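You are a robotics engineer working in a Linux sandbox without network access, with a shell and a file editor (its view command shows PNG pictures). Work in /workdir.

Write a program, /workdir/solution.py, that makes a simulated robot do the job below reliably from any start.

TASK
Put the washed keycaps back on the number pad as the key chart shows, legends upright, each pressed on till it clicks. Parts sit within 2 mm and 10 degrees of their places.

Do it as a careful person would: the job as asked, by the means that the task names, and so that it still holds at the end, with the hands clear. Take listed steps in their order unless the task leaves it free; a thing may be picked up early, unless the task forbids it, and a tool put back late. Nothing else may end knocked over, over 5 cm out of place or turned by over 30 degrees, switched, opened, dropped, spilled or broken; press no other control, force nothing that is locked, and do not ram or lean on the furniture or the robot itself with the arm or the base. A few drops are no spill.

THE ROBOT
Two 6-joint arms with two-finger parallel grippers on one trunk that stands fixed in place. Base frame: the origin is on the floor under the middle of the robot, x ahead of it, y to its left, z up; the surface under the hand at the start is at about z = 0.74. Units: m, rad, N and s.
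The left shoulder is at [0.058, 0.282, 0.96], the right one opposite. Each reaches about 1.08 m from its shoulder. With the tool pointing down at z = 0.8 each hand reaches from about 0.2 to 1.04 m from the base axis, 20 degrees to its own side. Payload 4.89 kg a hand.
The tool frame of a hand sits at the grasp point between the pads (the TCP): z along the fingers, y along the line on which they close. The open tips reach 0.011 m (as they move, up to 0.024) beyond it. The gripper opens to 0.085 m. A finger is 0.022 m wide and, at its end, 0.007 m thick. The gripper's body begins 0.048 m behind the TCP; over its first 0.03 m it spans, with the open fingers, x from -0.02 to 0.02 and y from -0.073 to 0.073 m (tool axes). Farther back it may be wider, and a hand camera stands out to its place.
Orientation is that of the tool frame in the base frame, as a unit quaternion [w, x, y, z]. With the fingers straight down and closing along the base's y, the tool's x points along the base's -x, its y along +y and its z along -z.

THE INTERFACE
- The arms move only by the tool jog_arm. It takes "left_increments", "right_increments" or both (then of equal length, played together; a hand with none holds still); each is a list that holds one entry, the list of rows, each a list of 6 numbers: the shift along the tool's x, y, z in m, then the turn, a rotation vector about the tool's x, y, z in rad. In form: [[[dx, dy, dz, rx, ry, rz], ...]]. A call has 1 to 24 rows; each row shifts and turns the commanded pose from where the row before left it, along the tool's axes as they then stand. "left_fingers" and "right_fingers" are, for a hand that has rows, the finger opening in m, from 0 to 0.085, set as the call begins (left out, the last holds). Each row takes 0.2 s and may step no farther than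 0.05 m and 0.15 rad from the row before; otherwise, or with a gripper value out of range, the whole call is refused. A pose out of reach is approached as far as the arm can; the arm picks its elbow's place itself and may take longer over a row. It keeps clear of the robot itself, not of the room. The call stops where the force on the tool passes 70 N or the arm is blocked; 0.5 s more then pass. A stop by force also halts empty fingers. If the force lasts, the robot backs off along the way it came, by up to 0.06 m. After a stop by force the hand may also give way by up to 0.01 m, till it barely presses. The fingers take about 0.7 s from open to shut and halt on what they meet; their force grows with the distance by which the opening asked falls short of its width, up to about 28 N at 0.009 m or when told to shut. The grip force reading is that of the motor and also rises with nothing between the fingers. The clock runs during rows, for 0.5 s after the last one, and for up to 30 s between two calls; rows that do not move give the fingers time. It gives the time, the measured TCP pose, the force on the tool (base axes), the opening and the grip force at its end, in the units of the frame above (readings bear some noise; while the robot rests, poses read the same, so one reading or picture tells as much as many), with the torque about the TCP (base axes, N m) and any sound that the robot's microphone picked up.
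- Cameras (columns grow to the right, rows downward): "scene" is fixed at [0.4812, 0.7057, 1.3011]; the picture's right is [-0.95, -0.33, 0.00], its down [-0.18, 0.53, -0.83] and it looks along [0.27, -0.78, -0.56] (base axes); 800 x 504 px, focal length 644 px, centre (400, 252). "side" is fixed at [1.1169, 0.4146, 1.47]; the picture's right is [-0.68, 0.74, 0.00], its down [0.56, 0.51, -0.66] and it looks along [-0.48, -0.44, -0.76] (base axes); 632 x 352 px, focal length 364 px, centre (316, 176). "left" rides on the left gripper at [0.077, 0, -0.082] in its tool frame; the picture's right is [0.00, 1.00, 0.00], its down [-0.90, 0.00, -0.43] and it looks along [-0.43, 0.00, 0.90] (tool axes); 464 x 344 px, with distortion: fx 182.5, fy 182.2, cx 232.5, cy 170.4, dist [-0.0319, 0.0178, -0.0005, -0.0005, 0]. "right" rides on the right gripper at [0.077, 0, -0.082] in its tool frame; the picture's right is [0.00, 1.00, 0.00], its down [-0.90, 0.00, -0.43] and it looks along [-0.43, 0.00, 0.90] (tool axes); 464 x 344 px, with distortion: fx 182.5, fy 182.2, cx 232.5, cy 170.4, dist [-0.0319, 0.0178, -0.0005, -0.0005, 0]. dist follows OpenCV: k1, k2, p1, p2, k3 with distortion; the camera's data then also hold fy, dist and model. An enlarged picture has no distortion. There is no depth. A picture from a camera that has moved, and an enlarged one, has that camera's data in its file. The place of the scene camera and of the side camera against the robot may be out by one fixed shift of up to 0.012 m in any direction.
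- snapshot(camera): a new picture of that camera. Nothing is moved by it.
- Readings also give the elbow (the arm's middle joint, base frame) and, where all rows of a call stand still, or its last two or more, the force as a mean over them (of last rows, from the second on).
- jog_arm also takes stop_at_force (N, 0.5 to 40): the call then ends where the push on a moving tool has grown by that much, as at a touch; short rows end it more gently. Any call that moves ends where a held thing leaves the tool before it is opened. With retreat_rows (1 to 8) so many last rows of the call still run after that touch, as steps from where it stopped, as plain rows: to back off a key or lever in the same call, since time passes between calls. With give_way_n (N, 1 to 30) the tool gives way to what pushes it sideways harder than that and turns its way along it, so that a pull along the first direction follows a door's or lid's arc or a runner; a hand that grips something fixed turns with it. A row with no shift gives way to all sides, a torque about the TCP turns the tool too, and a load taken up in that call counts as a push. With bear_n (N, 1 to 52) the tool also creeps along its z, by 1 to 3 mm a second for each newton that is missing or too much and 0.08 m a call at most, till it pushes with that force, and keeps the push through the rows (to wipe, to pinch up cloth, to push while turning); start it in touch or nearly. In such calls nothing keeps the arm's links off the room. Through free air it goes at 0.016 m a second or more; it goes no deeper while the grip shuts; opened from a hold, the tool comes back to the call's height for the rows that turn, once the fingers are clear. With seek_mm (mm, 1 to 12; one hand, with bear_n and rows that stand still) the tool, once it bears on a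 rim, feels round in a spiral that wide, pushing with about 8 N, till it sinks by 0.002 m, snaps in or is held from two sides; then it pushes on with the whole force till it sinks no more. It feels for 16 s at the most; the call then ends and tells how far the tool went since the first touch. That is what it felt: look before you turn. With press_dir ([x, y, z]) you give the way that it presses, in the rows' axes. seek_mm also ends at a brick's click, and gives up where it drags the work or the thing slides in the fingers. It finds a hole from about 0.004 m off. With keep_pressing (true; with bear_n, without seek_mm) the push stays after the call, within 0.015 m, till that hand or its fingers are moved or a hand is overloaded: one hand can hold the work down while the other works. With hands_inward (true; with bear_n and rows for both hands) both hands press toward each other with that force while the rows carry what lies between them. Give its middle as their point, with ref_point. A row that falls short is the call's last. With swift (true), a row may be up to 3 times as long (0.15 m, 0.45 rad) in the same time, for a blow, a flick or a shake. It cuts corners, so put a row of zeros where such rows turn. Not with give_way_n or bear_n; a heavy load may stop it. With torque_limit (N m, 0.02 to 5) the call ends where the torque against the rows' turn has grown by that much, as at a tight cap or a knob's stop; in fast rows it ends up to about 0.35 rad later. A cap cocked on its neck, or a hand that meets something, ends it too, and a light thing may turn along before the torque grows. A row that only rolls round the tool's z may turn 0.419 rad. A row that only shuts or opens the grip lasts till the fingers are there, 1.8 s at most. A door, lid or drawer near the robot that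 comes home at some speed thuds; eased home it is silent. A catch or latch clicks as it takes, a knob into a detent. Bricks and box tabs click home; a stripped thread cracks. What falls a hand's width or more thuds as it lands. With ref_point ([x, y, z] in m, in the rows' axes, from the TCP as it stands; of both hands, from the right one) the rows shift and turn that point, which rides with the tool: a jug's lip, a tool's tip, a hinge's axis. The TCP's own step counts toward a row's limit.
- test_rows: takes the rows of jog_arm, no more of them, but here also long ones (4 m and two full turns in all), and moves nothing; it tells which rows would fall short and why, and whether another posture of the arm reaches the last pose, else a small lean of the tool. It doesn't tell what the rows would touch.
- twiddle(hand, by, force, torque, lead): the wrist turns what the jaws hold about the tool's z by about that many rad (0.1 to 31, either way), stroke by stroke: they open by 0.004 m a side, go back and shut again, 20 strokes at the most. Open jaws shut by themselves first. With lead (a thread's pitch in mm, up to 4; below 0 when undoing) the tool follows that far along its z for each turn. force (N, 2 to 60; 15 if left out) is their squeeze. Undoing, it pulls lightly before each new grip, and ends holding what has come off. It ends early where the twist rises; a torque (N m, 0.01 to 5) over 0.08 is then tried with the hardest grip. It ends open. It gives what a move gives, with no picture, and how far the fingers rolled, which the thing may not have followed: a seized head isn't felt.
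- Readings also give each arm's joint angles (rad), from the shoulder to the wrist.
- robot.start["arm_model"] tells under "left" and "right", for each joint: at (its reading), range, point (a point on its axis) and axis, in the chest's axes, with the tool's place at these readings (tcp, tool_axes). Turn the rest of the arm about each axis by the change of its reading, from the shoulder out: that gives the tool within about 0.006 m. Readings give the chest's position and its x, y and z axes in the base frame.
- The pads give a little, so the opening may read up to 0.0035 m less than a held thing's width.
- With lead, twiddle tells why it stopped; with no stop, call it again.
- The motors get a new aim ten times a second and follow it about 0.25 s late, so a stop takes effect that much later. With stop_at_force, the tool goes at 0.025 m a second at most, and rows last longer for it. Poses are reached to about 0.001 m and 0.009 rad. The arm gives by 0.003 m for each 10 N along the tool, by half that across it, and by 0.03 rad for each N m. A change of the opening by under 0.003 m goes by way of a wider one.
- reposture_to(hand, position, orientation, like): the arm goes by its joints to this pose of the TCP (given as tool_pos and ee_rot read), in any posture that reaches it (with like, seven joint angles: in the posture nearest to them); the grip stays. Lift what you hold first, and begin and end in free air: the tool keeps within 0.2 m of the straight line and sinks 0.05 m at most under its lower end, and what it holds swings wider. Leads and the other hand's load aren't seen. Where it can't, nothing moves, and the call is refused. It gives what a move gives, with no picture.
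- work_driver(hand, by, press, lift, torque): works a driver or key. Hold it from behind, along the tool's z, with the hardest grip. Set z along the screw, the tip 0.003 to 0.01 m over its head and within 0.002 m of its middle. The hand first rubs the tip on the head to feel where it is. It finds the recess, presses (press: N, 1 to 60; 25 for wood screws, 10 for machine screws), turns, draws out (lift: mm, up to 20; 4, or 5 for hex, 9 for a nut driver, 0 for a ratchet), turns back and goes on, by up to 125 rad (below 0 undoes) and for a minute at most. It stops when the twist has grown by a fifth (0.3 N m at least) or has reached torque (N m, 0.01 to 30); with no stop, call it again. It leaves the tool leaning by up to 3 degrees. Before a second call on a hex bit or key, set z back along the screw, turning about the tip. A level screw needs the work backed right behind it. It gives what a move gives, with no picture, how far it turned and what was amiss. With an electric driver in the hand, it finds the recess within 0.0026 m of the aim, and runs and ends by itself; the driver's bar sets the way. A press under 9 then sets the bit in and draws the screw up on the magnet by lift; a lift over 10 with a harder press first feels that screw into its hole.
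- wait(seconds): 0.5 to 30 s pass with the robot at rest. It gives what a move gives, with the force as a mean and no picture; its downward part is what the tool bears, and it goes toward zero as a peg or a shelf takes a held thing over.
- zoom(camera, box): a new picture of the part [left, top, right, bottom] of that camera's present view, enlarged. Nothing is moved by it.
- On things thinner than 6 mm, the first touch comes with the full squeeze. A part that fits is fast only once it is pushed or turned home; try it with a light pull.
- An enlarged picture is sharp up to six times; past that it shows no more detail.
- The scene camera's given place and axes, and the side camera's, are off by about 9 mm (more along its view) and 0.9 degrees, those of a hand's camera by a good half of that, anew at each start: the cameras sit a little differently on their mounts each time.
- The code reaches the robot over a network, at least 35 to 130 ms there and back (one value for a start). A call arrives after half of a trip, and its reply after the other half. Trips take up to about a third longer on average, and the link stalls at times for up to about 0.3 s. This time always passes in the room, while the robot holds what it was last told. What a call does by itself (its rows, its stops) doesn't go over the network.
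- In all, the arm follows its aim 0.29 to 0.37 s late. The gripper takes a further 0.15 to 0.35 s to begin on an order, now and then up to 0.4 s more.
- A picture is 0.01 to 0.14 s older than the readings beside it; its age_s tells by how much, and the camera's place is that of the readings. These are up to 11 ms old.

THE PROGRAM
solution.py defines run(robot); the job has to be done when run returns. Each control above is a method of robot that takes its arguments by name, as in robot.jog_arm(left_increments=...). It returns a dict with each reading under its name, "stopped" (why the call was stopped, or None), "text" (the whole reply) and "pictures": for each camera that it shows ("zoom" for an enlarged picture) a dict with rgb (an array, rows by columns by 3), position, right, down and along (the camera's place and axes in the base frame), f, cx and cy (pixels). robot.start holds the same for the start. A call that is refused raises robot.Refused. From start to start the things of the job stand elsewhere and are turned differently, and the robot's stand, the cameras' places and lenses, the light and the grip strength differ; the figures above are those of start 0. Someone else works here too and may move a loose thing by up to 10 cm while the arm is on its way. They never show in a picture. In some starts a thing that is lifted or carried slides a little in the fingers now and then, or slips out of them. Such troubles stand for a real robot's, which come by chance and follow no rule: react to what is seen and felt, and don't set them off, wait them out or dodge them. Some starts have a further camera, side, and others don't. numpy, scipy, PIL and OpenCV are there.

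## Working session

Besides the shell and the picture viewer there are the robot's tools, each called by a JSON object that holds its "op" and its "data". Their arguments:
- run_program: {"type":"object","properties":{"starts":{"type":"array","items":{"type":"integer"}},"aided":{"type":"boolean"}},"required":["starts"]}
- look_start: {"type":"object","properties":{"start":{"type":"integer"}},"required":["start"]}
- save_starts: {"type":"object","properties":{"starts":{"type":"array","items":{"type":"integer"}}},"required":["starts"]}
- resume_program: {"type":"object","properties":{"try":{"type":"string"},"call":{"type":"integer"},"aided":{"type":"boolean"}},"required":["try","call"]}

Start 0 reads:
clock: 0.0
left_tool_pos: [0.5649, 0.2776, 1.0064]
left_ee_rot: [0.0, 0.0, 1.0, 0.0]
left_force: [-0.1, 0.3, 0.1]
left_moment: [0.0, 0.03, 0.01]
left_width: 0.0852
left_finger_force: 0.0
left_joint angles: [0.016, 0.093, 0.0, 1.831, 1.922, 1.571, 0.017]
left_elbow: [0.0993, 0.413, 1.381]
right_tool_pos: [0.5774, -0.2186, 1.0421]
right_ee_rot: [0.0, 0.0, 1.0, 0.0]
right_force: [-1.1, 0.4, -0.6]
right_moment: [0.01, 0.02, -0.01]
right_width: 0.0851
right_finger_force: 0.1
right_joint angles: [0.127, 0.14, 0.0, 1.681, 1.82, 1.571, 0.127]
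right_elbow: [0.1203, -0.4071, 1.3794]
chest position: [0.0001, 0.0, 0.9599]
chest axes: [[1.0, 0.0, 0.0], [0.0, 1.0, 0.0], [0.0, 0.0, 1.0]]
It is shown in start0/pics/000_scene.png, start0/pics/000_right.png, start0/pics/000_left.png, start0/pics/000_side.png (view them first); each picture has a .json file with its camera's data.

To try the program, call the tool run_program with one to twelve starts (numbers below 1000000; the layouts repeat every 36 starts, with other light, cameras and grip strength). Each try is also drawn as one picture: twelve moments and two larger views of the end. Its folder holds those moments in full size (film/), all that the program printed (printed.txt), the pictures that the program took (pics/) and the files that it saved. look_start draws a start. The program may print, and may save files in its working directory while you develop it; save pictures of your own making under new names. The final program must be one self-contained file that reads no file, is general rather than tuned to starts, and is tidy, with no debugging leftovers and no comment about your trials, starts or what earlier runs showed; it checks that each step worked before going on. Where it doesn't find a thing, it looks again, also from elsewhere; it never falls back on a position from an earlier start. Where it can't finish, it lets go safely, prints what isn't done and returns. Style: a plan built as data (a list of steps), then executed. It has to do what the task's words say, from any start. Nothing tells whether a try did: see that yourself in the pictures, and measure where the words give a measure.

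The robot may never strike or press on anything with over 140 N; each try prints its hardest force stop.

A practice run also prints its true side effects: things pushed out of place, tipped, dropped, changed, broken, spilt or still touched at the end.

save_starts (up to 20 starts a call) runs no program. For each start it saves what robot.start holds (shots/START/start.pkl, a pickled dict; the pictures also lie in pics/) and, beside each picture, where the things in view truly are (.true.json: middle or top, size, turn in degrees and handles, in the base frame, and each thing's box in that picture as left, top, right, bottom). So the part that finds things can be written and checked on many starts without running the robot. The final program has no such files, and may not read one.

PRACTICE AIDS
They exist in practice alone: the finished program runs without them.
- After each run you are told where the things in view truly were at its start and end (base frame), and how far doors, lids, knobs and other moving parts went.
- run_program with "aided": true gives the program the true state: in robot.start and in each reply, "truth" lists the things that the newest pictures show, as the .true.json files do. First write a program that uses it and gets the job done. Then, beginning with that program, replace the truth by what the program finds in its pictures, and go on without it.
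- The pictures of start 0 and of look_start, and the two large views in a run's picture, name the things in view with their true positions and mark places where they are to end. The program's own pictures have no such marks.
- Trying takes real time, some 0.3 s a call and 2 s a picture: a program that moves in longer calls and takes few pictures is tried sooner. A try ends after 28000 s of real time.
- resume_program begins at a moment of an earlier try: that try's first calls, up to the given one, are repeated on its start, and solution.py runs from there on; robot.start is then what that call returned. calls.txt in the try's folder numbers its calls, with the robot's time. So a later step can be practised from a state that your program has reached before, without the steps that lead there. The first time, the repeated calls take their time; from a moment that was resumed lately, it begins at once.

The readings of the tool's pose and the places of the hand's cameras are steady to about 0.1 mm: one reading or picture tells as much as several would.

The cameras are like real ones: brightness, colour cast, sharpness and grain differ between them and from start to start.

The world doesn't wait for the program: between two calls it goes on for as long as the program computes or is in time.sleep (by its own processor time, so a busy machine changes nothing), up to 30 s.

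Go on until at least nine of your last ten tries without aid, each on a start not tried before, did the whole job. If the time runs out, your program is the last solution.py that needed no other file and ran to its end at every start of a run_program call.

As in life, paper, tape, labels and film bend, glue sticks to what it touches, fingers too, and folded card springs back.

```bash
cd /workdir; ls -laR . | head -50; cat start0/pics/*.json; nproc; free -g
```

```text
.:
total 16
drwxr-xr-x  4 agent agent 4096 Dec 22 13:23 .
drwxr-xr-x 22 root  root  4096 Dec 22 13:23 ..
drwxr-xr-x  2 agent agent 4096 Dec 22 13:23 pics
drwxr-xr-x  3 agent agent 4096 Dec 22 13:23 start0

./pics:
total 8
drwxr-xr-x 2 agent agent 4096 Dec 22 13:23 .
drwxr-xr-x 4 agent agent 4096 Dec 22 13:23 ..

./start0:
total 12
drwxr-xr-x 3 agent agent 4096 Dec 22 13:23 .
drwxr-xr-x 4 agent agent 4096 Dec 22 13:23 ..
drwxr-xr-x 2 agent agent 4096 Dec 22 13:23 pics

./start0/pics:
total 1548
drwxr-xr-x 2 agent agent   4096 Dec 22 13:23 .
drwxr-xr-x 3 agent agent   4096 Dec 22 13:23 ..
-rw-r--r-- 1 agent agent    274 Jan  1  1970 000_left.json
-rw-r--r-- 1 agent agent 253239 Jan  1  1970 000_left.png
-rw-r--r-- 1 agent agent    273 Jan  1  1970 000_right.json
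-rw-r--r-- 1 agent agent 231176 Jan  1  1970 000_right.png
-rw-r--r-- 1 agent agent    199 Jan  1  1970 000_scene.json
-rw-r--r-- 1 agent agent 666842 Jan  1  1970 000_scene.png
-rw-r--r-- 1 agent agent    193 Jan  1  1970 000_side.json
-rw-r--r-- 1 agent agent 401742 Jan  1  1970 000_side.png
{"position": [0.4882, 0.2776, 1.0884], "right": [-0.0006, 1.0, -0.0002], "down": [0.9033, 0.0007, 0.429], "along": [0.429, 0.0001, -0.9033], "f": 182.5, "cx": 232.5, "cy": 170.4, "fy": 182.2, "dist": [-0.0319, 0.0178, -0.0005, -0.0005, 0], "model": "radial", "age_s": 0.026}{"position": [0.5005, -0.2182, 1.1236], "right": [-0.0003, 1.0, 0.0], "down": [0.9034, 0.0003, 0.4288], "along": [0.4288, 0.0001, -0.9034], "f": 182.5, "cx": 232.5, "cy": 170.4, "fy": 182.2, "dist": [-0.0319, 0.0178, -0.0005, -0.0005, 0], "model": "radial", "age_s": 0.035}{"position": [0.4812, 0.7057, 1.3011], "right": [-0.9455, -0.3256, 0.0], "down": [-0.1817, 0.5277, -0.8297], "along": [0.2702, -0.7845, -0.5582], "f": 644.4, "cx": 400.0, "cy": 252.0, "age_s": 0.064}{"position": [1.1169, 0.4146, 1.47], "right": [-0.675, 0.7378, 0.0], "down": [0.5575, 0.51, -0.6551], "along": [-0.4833, -0.4422, -0.7556], "f": 364.5, "cx": 316.0, "cy": 176.0, "age_s": 0.106}2
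               total        used        free      shared  buff/cache   available
Mem:               3           0           3           0           0           3
Swap:              0           0           0
```

View /workdir/start0/pics/000_scene.png

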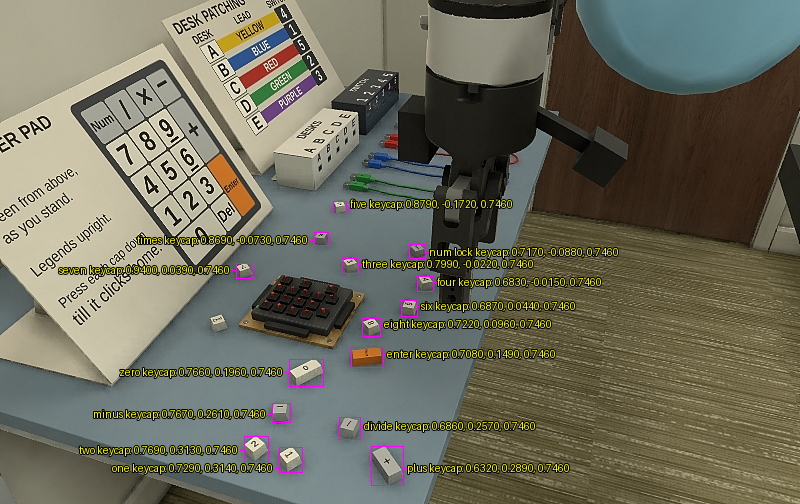

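View /workdir/start0/pics/000_right.png

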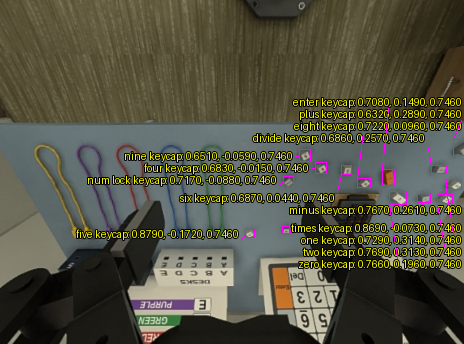

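View /workdir/start0/pics/000_left.png

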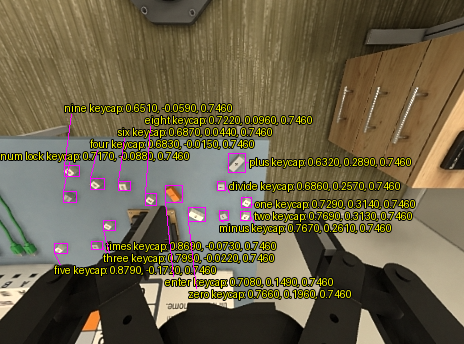

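View /workdir/start0/pics/000_side.png

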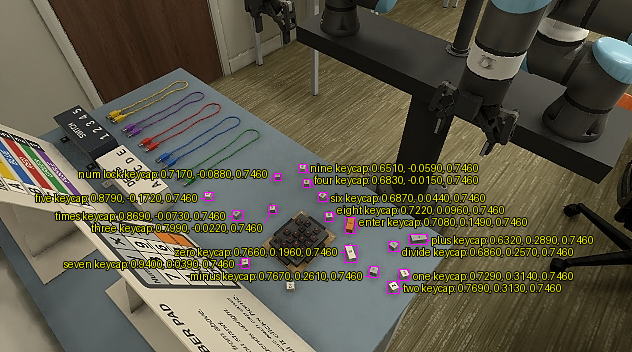

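{"op": "save_starts", "data": {"starts": [0,1,2,3,4,5,6,7,8,9,10,11,12,13,14,15,16,17,18,19]}}

```text
shots/0: start.pkl, pics/000_scene.true.json, pics/000_right.true.json, pics/000_left.true.json, pics/000_side.true.json
shots/1: start.pkl, pics/000_scene.true.json, pics/000_right.true.json, pics/000_left.true.json, pics/000_side.true.json
shots/2: start.pkl, pics/000_scene.true.json, pics/000_right.true.json, pics/000_left.true.json, pics/000_side.true.json
shots/3: start.pkl, pics/000_scene.true.json, pics/000_right.true.json, pics/000_left.true.json, pics/000_side.true.json
shots/4: start.pkl, pics/000_scene.true.json, pics/000_right.true.json, pics/000_left.true.json, pics/000_side.true.json
shots/5: start.pkl, pics/000_scene.true.json, pics/000_right.true.json, pics/000_left.true.json, pics/000_side.true.json
shots/6: start.pkl, pics/000_scene.true.json, pics/000_right.true.json, pics/000_left.true.json, pics/000_side.true.json
shots/7: start.pkl, pics/000_scene.true.json, pics/000_right.true.json, pics/000_left.true.json, pics/000_side.true.json
shots/8: start.pkl, pics/000_scene.true.json, pics/000_right.true.json, pics/000_left.true.json, pics/000_side.true.json
shots/9: start.pkl, pics/000_scene.true.json, pics/000_right.true.json, pics/000_left.true.json, pics/000_side.true.json
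shots/10: start.pkl, pics/000_scene.true.json, pics/000_right.true.json, pics/000_left.true.json, pics/000_side.true.json
shots/11: start.pkl, pics/000_scene.true.json, pics/000_right.true.json, pics/000_left.true.json, pics/000_side.true.json
shots/12: start.pkl, pics/000_scene.true.json, pics/000_right.true.json, pics/000_left.true.json, pics/000_side.true.json
shots/13: start.pkl, pics/000_scene.true.json, pics/000_right.true.json, pics/000_left.true.json, pics/000_side.true.json
shots/14: start.pkl, pics/000_scene.true.json, pics/000_right.true.json, pics/000_left.true.json, pics/000_side.true.json
shots/15: start.pkl, pics/000_scene.true.json, pics/000_right.true.json, pics/000_left.true.json, pics/000_side.true.json
shots/16: start.pkl, pics/000_scene.true.json, pics/000_right.true.json, pics/000_left.true.json, pics/000_side.true.json
shots/17: start.pkl, pics/000_scene.true.json, pics/000_right.true.json, pics/000_left.true.json, pics/000_side.true.json
shots/18: start.pkl, pics/000_scene.true.json, pics/000_right.true.json, pics/000_left.true.json, pics/000_side.true.json
shots/19: start.pkl, pics/000_scene.true.json, pics/000_right.true.json, pics/000_left.true.json, pics/000_side.true.json
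```

```bash
cd /workdir; ls shots/0 shots/0/pics; cat shots/0/pics/000_scene.true.json; echo; python3 -c "
import pickle
d=pickle.load(open('shots/0/start.pkl','rb'))
for k,v in d.items():
    if k=='pictures':
        for c,p in v.items(): print(c,{a:(b if a!='rgb' else b.shape) for a,b in p.items()})
    else: print(k,v)
"; python3 -c "
import cv2,scipy,numpy,PIL,sys;print(cv2.__version__,scipy.__version__,numpy.__version__,PIL.__version__,sys.version)"; pip list 2>/dev/null; fc-list | head
```

```text
shots/0:
pics
start.pkl

shots/0/pics:
000_left.json
000_left.png
000_left.true.json
000_right.json
000_right.png
000_right.true.json
000_scene.json
000_scene.png
000_scene.true.json
000_side.json
000_side.png
000_side.true.json
{"time_s": 0.0, "things": [{"name": "num lock keycap", "centre": [0.717, -0.088, 0.746], "size": [0.018, 0.018, 0.012], "yaw": 136.0, "tilt": 0, "foot_top_z": [0.74, 0.752], "box": [409, 244, 425, 258]}, {"name": "divide keycap", "centre": [0.686, 0.257, 0.746], "size": [0.018, 0.018, 0.012], "yaw": -179.0, "tilt": 0, "foot_top_z": [0.74, 0.752], "box": [339, 417, 360, 439]}, {"name": "times keycap", "centre": [0.869, -0.073, 0.746], "size": [0.018, 0.018, 0.012], "yaw": -175.0, "tilt": 0, "foot_top_z": [0.74, 0.752], "box": [314, 232, 328, 245]}, {"name": "minus keycap", "centre": [0.767, 0.261, 0.746], "size": [0.018, 0.018, 0.012], "yaw": -158.0, "tilt": 0, "foot_top_z": [0.74, 0.752], "box": [272, 403, 290, 422]}, {"name": "one keycap", "centre": [0.729, 0.314, 0.746], "size": [0.018, 0.018, 0.012], "yaw": 148.0, "tilt": 0, "foot_top_z": [0.74, 0.752], "box": [279, 447, 302, 472]}, {"name": "two keycap", "centre": [0.769, 0.313, 0.746], "size": [0.018, 0.018, 0.012], "yaw": -112.0, "tilt": 0, "foot_top_z": [0.74, 0.752], "box": [244, 436, 268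, 461]}, {"name": "three keycap", "centre": [0.799, -0.022, 0.746], "size": [0.018, 0.018, 0.012], "yaw": 136.0, "tilt": 0, "foot_top_z": [0.74, 0.752], "box": [342, 258, 358, 273]}, {"name": "four keycap", "centre": [0.683, -0.015, 0.746], "size": [0.018, 0.018, 0.012], "yaw": 127.0, "tilt": 0, "foot_top_z": [0.74, 0.752], "box": [417, 276, 433, 291]}, {"name": "five keycap", "centre": [0.879, -0.172, 0.746], "size": [0.018, 0.018, 0.012], "yaw": 39.0, "tilt": 0, "foot_top_z": [0.74, 0.752], "box": [333, 201, 346, 213]}, {"name": "six keycap", "centre": [0.687, 0.044, 0.746], "size": [0.018, 0.018, 0.012], "yaw": 92.0, "tilt": 0, "foot_top_z": [0.74, 0.752], "box": [401, 300, 417, 316]}, {"name": "seven keycap", "centre": [0.94, 0.039, 0.746], "size": [0.018, 0.018, 0.012], "yaw": 52.0, "tilt": 0, "foot_top_z": [0.74, 0.752], "box": [236, 263, 252, 278]}, {"name": "eight keycap", "centre": [0.722, 0.096, 0.746], "size": [0.018, 0.018, 0.012], "yaw": -39.0, "tilt": 0, "foot_top_z": [0.74, 0.752], "box": [362, 318, 380, 336]}, {"name": "nine keycap", "centre": [0.651, -0.059, 0.746], "size": [0.018, 0.018, 0.012], "yaw": -58.0, "tilt": 0, "foot_top_z": [0.74, 0.752]}, {"name": "plus keycap", "centre": [0.632, 0.289, 0.746], "size": [0.018, 0.037, 0.012], "yaw": 49.0, "tilt": 0, "foot_top_z": [0.74, 0.752], "box": [371, 446, 403, 485]}, {"name": "enter keycap", "centre": [0.708, 0.149, 0.746], "size": [0.018, 0.037, 0.012], "yaw": 118.0, "tilt": 0, "foot_top_z": [0.74, 0.752], "box": [351, 347, 383, 367]}, {"name": "zero keycap", "centre": [0.766, 0.196, 0.746], "size": [0.037, 0.018, 0.012], "yaw": 56.0, "tilt": 0, "foot_top_z": [0.74, 0.752], "box": [289, 359, 323, 386]}]}
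stopped None
text clock: 0.0
left_tool_pos: [0.5649, 0.2776, 1.0064]
left_ee_rot: [0.0, 0.0, 1.0, 0.0]
left_force: [-0.1, 0.3, 0.1]
left_moment: [0.0, 0.03, 0.01]
left_width: 0.0852
left_finger_force: 0.0
left_joint angles: [0.016, 0.093, 0.0, 1.831, 1.922, 1.571, 0.017]
left_elbow: [0.0993, 0.413, 1.381]
right_tool_pos: [0.5774, -0.2186, 1.0421]
right_ee_rot: [0.0, 0.0, 1.0, 0.0]
right_force: [-1.1, 0.4, -0.6]
right_moment: [0.01, 0.02, -0.01]
right_width: 0.0851
right_finger_force: 0.1
right_joint angles: [0.127, 0.14, 0.0, 1.681, 1.82, 1.571, 0.127]
right_elbow: [0.1203, -0.4071, 1.3794]
chest position: [0.0001, 0.0, 0.9599]
chest axes: [[1.0, 0.0, 0.0], [0.0, 1.0, 0.0], [0.0, 0.0, 1.0]]
clock 0.0
left_tool_pos [0.5649, 0.2776, 1.0064]
left_ee_rot [0.0, 0.0, 1.0, 0.0]
left_force [-0.1, 0.3, 0.1]
left_moment [0.0, 0.03, 0.01]
left_width 0.0852
left_finger_force 0.0
left_joint angles [0.016, 0.093, 0.0, 1.831, 1.922, 1.571, 0.017]
left_elbow [0.0993, 0.413, 1.381]
right_tool_pos [0.5774, -0.2186, 1.0421]
right_ee_rot [0.0, 0.0, 1.0, 0.0]
right_force [-1.1, 0.4, -0.6]
right_moment [0.01, 0.02, -0.01]
right_width 0.0851
right_finger_force 0.1
right_joint angles [0.127, 0.14, 0.0, 1.681, 1.82, 1.571, 0.127]
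right_elbow [0.1203, -0.4071, 1.3794]
chest position [0.0001, 0.0, 0.9599]
chest axes [[1.0, 0.0, 0.0], [0.0, 1.0, 0.0], [0.0, 0.0, 1.0]]
scene {'position': array([0.4812, 0.7057, 1.3011]), 'right': array([-0.9455, -0.3256,  0.    ]), 'down': array([-0.1817,  0.5277, -0.8297]), 'along': array([ 0.2702, -0.7845, -0.5582]), 'f': 644.4, 'cx': 400.0, 'cy': 252.0, 'age_s': 0.064, 'rgb': (504, 800, 3)}
right {'position': array([ 0.5005, -0.2182,  1.1236]), 'right': array([-3.e-04,  1.e+00,  0.e+00]), 'down': array([9.034e-01, 3.000e-04, 4.288e-01]), 'along': array([ 4.288e-01,  1.000e-04, -9.034e-01]), 'f': 182.5, 'cx': 232.5, 'cy': 170.4, 'fy': 182.2, 'dist': array([-0.0319,  0.0178, -0.0005, -0.0005,  0.    ]), 'model': 'radial', 'age_s': 0.035, 'rgb': (344, 464, 3)}
left {'position': array([0.4882, 0.2776, 1.0884]), 'right': array([-6.e-04,  1.e+00, -2.e-04]), 'down': array([9.033e-01, 7.000e-04, 4.290e-01]), 'along': array([ 4.290e-01,  1.000e-04, -9.033e-01]), 'f': 182.5, 'cx': 232.5, 'cy': 170.4, 'fy': 182.2, 'dist': array([-0.0319,  0.0178, -0.0005, -0.0005,  0.    ]), 'model': 'radial', 'age_s': 0.026, 'rgb': (344, 464, 3)}
side {'position': array([1.1169, 0.4146, 1.47  ]), 'right': array([-0.675 ,  0.7378,  0.    ]), 'down': array([ 0.5575,  0.51  , -0.6551]), 'along': array([-0.4833, -0.4422, -0.7556]), 'f': 364.5, 'cx': 316.0, 'cy': 176.0, 'age_s': 0.106, 'rgb': (352, 632, 3)}
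arm_model {'left': {'at': [0.01658, 0.09198, 0.0, 1.82998, 1.92213, 1.57045, 0.01676], 'range': [[-2.96706, 2.96706], [-1.65806, 1.95477], [0.0, 0.0], [0.03491, 2.86234], [-1.15192, 4.76475], [-2.96706, 2.96706], [-3.05433, 3.05433]], 'point': [[0.06, 0.42, 0.0], [0.0577, 0.282, 0.0], [0.0577, 0.282, 0.0], [0.0989, 0.4124, 0.4232], [0.4669, 0.4063, 0.2884], [0.4648, 0.2793, 0.2884], [0.5648, 0.2776, 0.1884]], 'axis': [[0.0, 0.0, -1.0], [0.0166, 0.9999, 0.0], [0.0, 0.0, 0.0], [0.0166, 0.9999, 0.0], [-0.0166, -0.9999, 0.0], [0.9999, -0.0166, 0.0002], [-0.0002, 0.0003, 1.0]], 'slides': [False, False, False, False, False, False, False], 'tcp': [0.5649, 0.2775, 0.0463], 'tool_axes': [[-1.0, -0.0002, -0.0002], [-0.0002, 1.0, -0.0003], [0.0002, -0.0003, -1.0]]}, 'right': {'at': [0.12706, 0.13945, 0.0, 1.68075, 1.8202, 1.5708, 0.12706], 'range': [[-2.96706, 2.96706], [-1.65806, 1.95477], [0.0, 0.0], [0.03491, 2.86234], [-1.15192, 4.76475], [-2.96706, 2.96706], [-3.05433, 3.05433]], 'point': [[0.06, -0.42, 0.0], [0.0425, -0.2831, 0.0], [0.0425, -0.2831, 0.0], [0.1177, -0.4056, 0.4209], [0.4945, -0.3574, 0.3241], [0.4784, -0.2314, 0.3241], [0.5776, -0.2188, 0.2241]], 'axis': [[0.0, 0.0, 1.0], [-0.1268, 0.9919, 0.0], [0.0, 0.0, 0.0], [-0.1268, 0.9919, 0.0], [0.1268, -0.9919, 0.0], [-0.9919, -0.1268, 0.0], [0.0, 0.0, -1.0]], 'slides': [False, False, False, False, False, False, False], 'tcp': [0.5776, -0.2188, 0.0821], 'tool_axes': [[-1.0, 0.0, 0.0], [0.0, 1.0, 0.0], [0.0, 0.0, -1.0]]}}
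4.12.0 1.16.1 2.3.5 12.3.0 3.13.15 (main, Aug  5 2026, 12:25:43) [GCC 15.3.0]bash: fc-list: command not found
```

{"op": "save_starts", "data": {"starts": [20,21,22,23,24,25,26,27,28,29,30,31,32,33,34,35]}}

```text
shots/20: start.pkl, pics/000_scene.true.json, pics/000_right.true.json, pics/000_left.true.json, pics/000_side.true.json
shots/21: start.pkl, pics/000_scene.true.json, pics/000_right.true.json, pics/000_left.true.json, pics/000_side.true.json
shots/22: start.pkl, pics/000_scene.true.json, pics/000_right.true.json, pics/000_left.true.json, pics/000_side.true.json
shots/23: start.pkl, pics/000_scene.true.json, pics/000_right.true.json, pics/000_left.true.json, pics/000_side.true.json
shots/24: start.pkl, pics/000_scene.true.json, pics/000_right.true.json, pics/000_left.true.json, pics/000_side.true.json
shots/25: start.pkl, pics/000_scene.true.json, pics/000_right.true.json, pics/000_left.true.json, pics/000_side.true.json
shots/26: start.pkl, pics/000_scene.true.json, pics/000_right.true.json, pics/000_left.true.json, pics/000_side.true.json
shots/27: start.pkl, pics/000_scene.true.json, pics/000_right.true.json, pics/000_left.true.json, pics/000_side.true.json
shots/28: start.pkl, pics/000_scene.true.json, pics/000_right.true.json, pics/000_left.true.json, pics/000_side.true.json
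shots/29: start.pkl, pics/000_scene.true.json, pics/000_right.true.json, pics/000_left.true.json, pics/000_side.true.json
shots/30: start.pkl, pics/000_scene.true.json, pics/000_right.true.json, pics/000_left.true.json, pics/000_side.true.json
shots/31: start.pkl, pics/000_scene.true.json, pics/000_right.true.json, pics/000_left.true.json, pics/000_side.true.json
shots/32: start.pkl, pics/000_scene.true.json, pics/000_right.true.json, pics/000_left.true.json, pics/000_side.true.json
shots/33: start.pkl, pics/000_scene.true.json, pics/000_right.true.json, pics/000_left.true.json, pics/000_side.true.json
shots/34: start.pkl, pics/000_scene.true.json, pics/000_right.true.json, pics/000_left.true.json, pics/000_side.true.json
shots/35: start.pkl, pics/000_scene.true.json, pics/000_right.true.json, pics/000_left.true.json, pics/000_side.true.json
```

```bash
cd /workdir; mkdir -p my; cat > my/sheet.py <<'E'
import pickle,cv2,numpy as np,json,glob
for k in range(3):
    ims=[]
    for s in range(k*12,k*12+12):
        d=pickle.load(open(f'shots/{s}/start.pkl','rb'))
        im=d['pictures']['scene']['rgb'][:,:,::-1].copy()
        im=cv2.resize(im,(660,416),interpolation=cv2.INTER_AREA)
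        cv2.putText(im,str(s),(10,30),0,1,(0,0,255),2)
        ims.append(im)
    cv2.imwrite(f'my/sheet{k}.png',np.vstack([np.hstack(ims[i*3:i*3+3]) for i in range(4)]))
for s in range(36):
    d=pickle.load(open(f'shots/{s}/start.pkl','rb'))
    T={}
    for f in glob.glob(f'shots/{s}/pics/*.true.json'):
        for t in json.load(open(f))['things']: T[t['name']]=t
    P=np.array([t['centre'] for t in T.values() if 'centre' in t])
    print(s,len(T),P.min(0),P.max(0),set(t.get('tilt') for t in T.values()),d['chest position'],d['left_tool_pos'],d['right_tool_pos'],{c:(p['rgb'].shape[:2],p['f']) for c,p in d['pictures'].items()})
    if s==0: N=set(T)
    if set(T)-N: print(set(T)-N)
E
python3 my/sheet.py
```

```text
0 16 [ 0.632 -0.172  0.746] [0.94  0.314 0.746] {0} [0.0001, 0.0, 0.9599] [0.5649, 0.2776, 1.0064] [0.5774, -0.2186, 1.0421] {'scene': ((504, 800), 644.4), 'right': ((344, 464), 182.5), 'left': ((344, 464), 182.5), 'side': ((352, 632), 364.5)}
1 16 [ 0.637 -0.077  0.746] [0.956 0.205 0.746] {0} [0.0, 0.0, 0.9599] [0.5172, 0.2161, 1.028] [0.5426, -0.1406, 1.0566] {'scene': ((504, 800), 692.4), 'right': ((344, 464), 182.5), 'left': ((344, 464), 182.5), 'side': ((352, 632), 465.5)}
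2 16 [ 0.66  -0.206  0.746] [0.935 0.271 0.746] {0} [-0.0, -0.0, 0.9602] [0.6658, 0.3268, 1.0182] [0.5256, -0.1939, 1.0704] {'scene': ((504, 800), 663.4), 'right': ((344, 464), 182.5), 'left': ((344, 464), 182.5), 'side': ((352, 632), 483.6)}
3 16 [0.417 0.316 0.746] [0.786 0.629 0.746] {0} [-0.0, -0.0001, 0.9599] [0.3971, 0.6129, 1.0558] [0.4726, 0.04, 1.0106] {'scene': ((504, 800), 645.7), 'right': ((344, 464), 182.5), 'left': ((344, 464), 182.5), 'side': ((352, 632), 480.7)}
4 16 [ 0.672 -0.186  0.746] [0.984 0.313 0.746] {0} [-0.0001, 0.0, 0.9601] [0.6492, 0.3687, 1.0246] [0.5398, -0.2626, 1.0216] {'scene': ((504, 800), 692.4), 'right': ((344, 464), 182.5), 'left': ((344, 464), 182.5), 'side': ((352, 632), 482.1)}
5 16 [ 0.633 -0.25   0.746] [0.969 0.244 0.746] {0} [-0.0002, -0.0001, 0.9601] [0.5371, 0.3119, 1.0575] [0.6208, -0.1831, 1.0444] {'scene': ((504, 800), 671.0), 'right': ((344, 464), 182.5), 'left': ((344, 464), 182.5), 'side': ((352, 632), 337.7)}
6 16 [ 0.641 -0.216  0.746] [0.921 0.239 0.746] {0} [-0.0001, -0.0001, 0.9599] [0.6158, 0.3009, 1.0577] [0.6541, -0.2241, 1.0498] {'scene': ((504, 800), 692.4), 'right': ((344, 464), 182.5), 'left': ((344, 464), 182.5), 'side': ((352, 632), 483.6)}
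7 16 [ 0.681 -0.199  0.746] [0.989 0.245 0.746] {0} [-0.0, 0.0001, 0.9598] [0.5148, 0.2219, 1.0162] [0.5213, -0.206, 1.053] {'scene': ((504, 800), 692.4), 'right': ((344, 464), 182.5), 'left': ((344, 464), 182.5), 'side': ((352, 632), 483.6)}
8 16 [ 0.633 -0.133  0.746] [0.967 0.34  0.746] {0} [0.0001, 0.0, 0.9599] [0.5664, 0.418, 1.0377] [0.5453, -0.1298, 1.0177] {'scene': ((504, 800), 584.6), 'right': ((344, 464), 182.5), 'left': ((344, 464), 182.5), 'side': ((352, 632), 483.6)}
9 16 [ 0.624 -0.167  0.746] [0.915 0.291 0.746] {0} [-0.0, -0.0, 0.9599] [0.507, 0.3344, 1.0724] [0.5399, -0.1511, 1.0181] {'scene': ((504, 800), 688.1), 'right': ((344, 464), 182.5), 'left': ((344, 464), 182.5), 'side': ((352, 632), 479.1)}
10 16 [ 0.663 -0.144  0.746] [0.923 0.344 0.746] {0} [0.0001, -0.0001, 0.9601] [0.5444, 0.3282, 1.074] [0.5294, -0.1846, 1.0762] {'scene': ((504, 800), 644.1), 'right': ((344, 464), 182.5), 'left': ((344, 464), 182.5), 'side': ((352, 632), 462.1)}
11 16 [ 0.684 -0.253  0.746] [0.99  0.22  0.746] {0} [0.0001, -0.0002, 0.96] [0.5267, 0.1919, 1.0579] [0.6613, -0.2243, 1.0438] {'scene': ((504, 800), 692.4), 'right': ((344, 464), 182.5), 'left': ((344, 464), 182.5), 'side': ((352, 632), 483.6)}
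12 16 [ 0.625 -0.233  0.746] [0.935 0.245 0.746] {0} [-0.0002, -0.0001, 0.9598] [0.5252, 0.1956, 1.0691] [0.589, -0.2869, 1.07] {'scene': ((504, 800), 692.4), 'right': ((344, 464), 182.5), 'left': ((344, 464), 182.5), 'side': ((352, 632), 411.0)}
13 16 [ 0.691 -0.139  0.746] [1.044 0.302 0.746] {0} [0.0002, 0.0001, 0.96] [0.5781, 0.3203, 0.99] [0.654, -0.303, 1.0107] {'scene': ((504, 800), 692.4), 'right': ((344, 464), 182.5), 'left': ((344, 464), 182.5), 'side': ((352, 632), 483.6)}
14 16 [ 0.631 -0.22   0.746] [0.914 0.209 0.746] {0} [-0.0, -0.0001, 0.96] [0.6677, 0.3854, 1.0724] [0.591, -0.1882, 1.0232] {'scene': ((504, 800), 656.1), 'right': ((344, 464), 182.5), 'left': ((344, 464), 182.5), 'side': ((352, 632), 483.6)}
15 16 [ 0.65  -0.151  0.746] [0.957 0.286 0.746] {0} [-0.0, -0.0, 0.9602] [0.681, 0.3399, 0.9893] [0.6592, -0.2629, 0.9948] {'scene': ((504, 800), 692.4), 'right': ((344, 464), 182.5), 'left': ((344, 464), 182.5), 'side': ((352, 632), 483.6)}
16 16 [ 0.66  -0.129  0.746] [0.925 0.295 0.746] {0} [0.0, -0.0002, 0.96] [0.6074, 0.3626, 1.0189] [0.5342, -0.1694, 1.0329] {'scene': ((504, 800), 531.7), 'right': ((344, 464), 182.5), 'left': ((344, 464), 182.5), 'side': ((352, 632), 483.6)}
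17 16 [ 0.63  -0.235  0.746] [0.937 0.26  0.746] {0} [0.0, 0.0, 0.96] [0.5349, 0.168, 1.0166] [0.5648, -0.2289, 0.9908] {'scene': ((504, 800), 576.6), 'right': ((344, 464), 182.5), 'left': ((344, 464), 182.5), 'side': ((352, 632), 439.5)}
18 16 [ 0.619 -0.178  0.746] [0.945 0.216 0.746] {0} [-0.0001, -0.0, 0.9599] [0.5569, 0.2539, 0.9916] [0.6478, -0.2635, 0.9947] {'scene': ((504, 800), 684.3), 'right': ((344, 464), 182.5), 'left': ((344, 464), 182.5), 'side': ((352, 632), 440.3)}
19 16 [ 0.672 -0.146  0.746] [0.952 0.235 0.746] {0} [-0.0, 0.0001, 0.9599] [0.6483, 0.2694, 1.0505] [0.663, -0.2717, 1.0033] {'scene': ((504, 800), 629.0), 'right': ((344, 464), 182.5), 'left': ((344, 464), 182.5), 'side': ((352, 632), 452.3)}
20 16 [ 0.643 -0.232  0.746] [0.93  0.234 0.746] {0} [0.0001, 0.0001, 0.9599] [0.7065, 0.3801, 1.039] [0.5821, -0.2329, 1.0323] {'scene': ((504, 800), 639.6), 'right': ((344, 464), 182.5), 'left': ((344, 464), 182.5), 'side': ((352, 632), 466.1)}
21 16 [ 0.632 -0.227  0.746] [0.975 0.269 0.746] {0} [0.0, 0.0002, 0.9601] [0.6466, 0.2619, 1.0545] [0.5301, -0.1822, 1.0] {'scene': ((504, 800), 586.6), 'right': ((344, 464), 182.5), 'left': ((344, 464), 182.5), 'side': ((352, 632), 439.4)}
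22 16 [ 0.626 -0.238  0.746] [0.967 0.273 0.746] {0} [-0.0002, 0.0, 0.96] [0.5607, 0.3521, 1.0382] [0.5338, -0.1712, 1.0219] {'scene': ((504, 800), 692.4), 'right': ((344, 464), 182.5), 'left': ((344, 464), 182.5), 'side': ((352, 632), 483.6)}
23 16 [ 0.642 -0.14   0.746] [0.949 0.284 0.746] {0} [-0.0, 0.0, 0.96] [0.6745, 0.3974, 1.0062] [0.592, -0.1521, 1.0322] {'scene': ((504, 800), 639.4), 'right': ((344, 464), 182.5), 'left': ((344, 464), 182.5), 'side': ((352, 632), 483.6)}
24 16 [ 0.632 -0.222  0.746] [0.923 0.256 0.746] {0} [-0.0, 0.0002, 0.96] [0.5495, 0.2379, 1.0326] [0.5295, -0.1837, 1.0636] {'scene': ((504, 800), 692.4), 'right': ((344, 464), 182.5), 'left': ((344, 464), 182.5), 'side': ((352, 632), 473.9)}
25 16 [ 0.617 -0.194  0.746] [0.866 0.309 0.746] {0} [-0.0001, 0.0001, 0.96] [0.586, 0.2798, 1.0854] [0.5488, -0.113, 1.057] {'scene': ((504, 800), 692.4), 'right': ((344, 464), 182.5), 'left': ((344, 464), 182.5), 'side': ((352, 632), 411.3)}
26 16 [ 0.621 -0.182  0.746] [0.943 0.305 0.746] {0} [-0.0, -0.0001, 0.96] [0.635, 0.355, 0.9898] [0.6374, -0.1413, 1.0436] {'scene': ((504, 800), 692.4), 'right': ((344, 464), 182.5), 'left': ((344, 464), 182.5), 'side': ((352, 632), 433.9)}
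27 16 [ 0.647 -0.229  0.746] [0.96  0.247 0.746] {0} [-0.0, 0.0001, 0.9598] [0.5776, 0.2006, 1.0504] [0.5785, -0.2306, 0.9852] {'scene': ((504, 800), 646.4), 'right': ((344, 464), 182.5), 'left': ((344, 464), 182.5), 'side': ((352, 632), 443.3)}
28 16 [ 0.673 -0.18   0.746] [0.98  0.315 0.746] {0} [0.0002, -0.0001, 0.9599] [0.7133, 0.3676, 1.024] [0.5679, -0.2365, 1.0404] {'scene': ((504, 800), 692.4), 'right': ((344, 464), 182.5), 'left': ((344, 464), 182.5), 'side': ((352, 632), 483.6)}
29 16 [ 0.7   -0.15   0.746] [1.034 0.276 0.746] {0} [-0.0001, -0.0001, 0.96] [0.6856, 0.3196, 1.0578] [0.6504, -0.2638, 1.0352] {'scene': ((504, 800), 692.4), 'right': ((344, 464), 182.5), 'left': ((344, 464), 182.5), 'side': ((352, 632), 483.6)}
30 16 [ 0.63  -0.239  0.746] [0.919 0.23  0.746] {0} [0.0001, -0.0001, 0.96] [0.6994, 0.3777, 1.0075] [0.5161, -0.2178, 1.0906] {'scene': ((504, 800), 568.1), 'right': ((344, 464), 182.5), 'left': ((344, 464), 182.5), 'side': ((352, 632), 395.4)}
31 16 [ 0.639 -0.224  0.746] [0.925 0.262 0.746] {0} [0.0, -0.0001, 0.9599] [0.6002, 0.3657, 1.0586] [0.5488, -0.1136, 1.0075] {'scene': ((504, 800), 636.5), 'right': ((344, 464), 182.5), 'left': ((344, 464), 182.5), 'side': ((352, 632), 448.3)}
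32 16 [ 0.677 -0.113  0.746] [1.004 0.308 0.746] {0} [0.0001, -0.0001, 0.9601] [0.5105, 0.2314, 1.0233] [0.5772, -0.2601, 1.0901] {'scene': ((504, 800), 617.5), 'right': ((344, 464), 182.5), 'left': ((344, 464), 182.5), 'side': ((352, 632), 483.6)}
33 16 [ 0.646 -0.247  0.746] [1.027 0.267 0.746] {0} [0.0, 0.0, 0.9601] [0.5614, 0.2403, 1.0692] [0.5294, -0.1842, 0.9832] {'scene': ((504, 800), 608.2), 'right': ((344, 464), 182.5), 'left': ((344, 464), 182.5), 'side': ((352, 632), 414.2)}
34 16 [ 0.625 -0.25   0.746] [0.937 0.258 0.746] {0} [-0.0, -0.0001, 0.96] [0.6434, 0.323, 1.0478] [0.5597, -0.2487, 1.0057] {'scene': ((504, 800), 633.2), 'right': ((344, 464), 182.5), 'left': ((344, 464), 182.5), 'side': ((352, 632), 436.6)}
35 16 [ 0.637 -0.149  0.746] [0.946 0.267 0.746] {0} [-0.0001, -0.0, 0.96] [0.6154, 0.4204, 1.012] [0.5884, -0.1654, 0.989] {'scene': ((504, 800), 622.2), 'right': ((344, 464), 182.5), 'left': ((344, 464), 182.5), 'side': ((352, 632), 483.6)}
```

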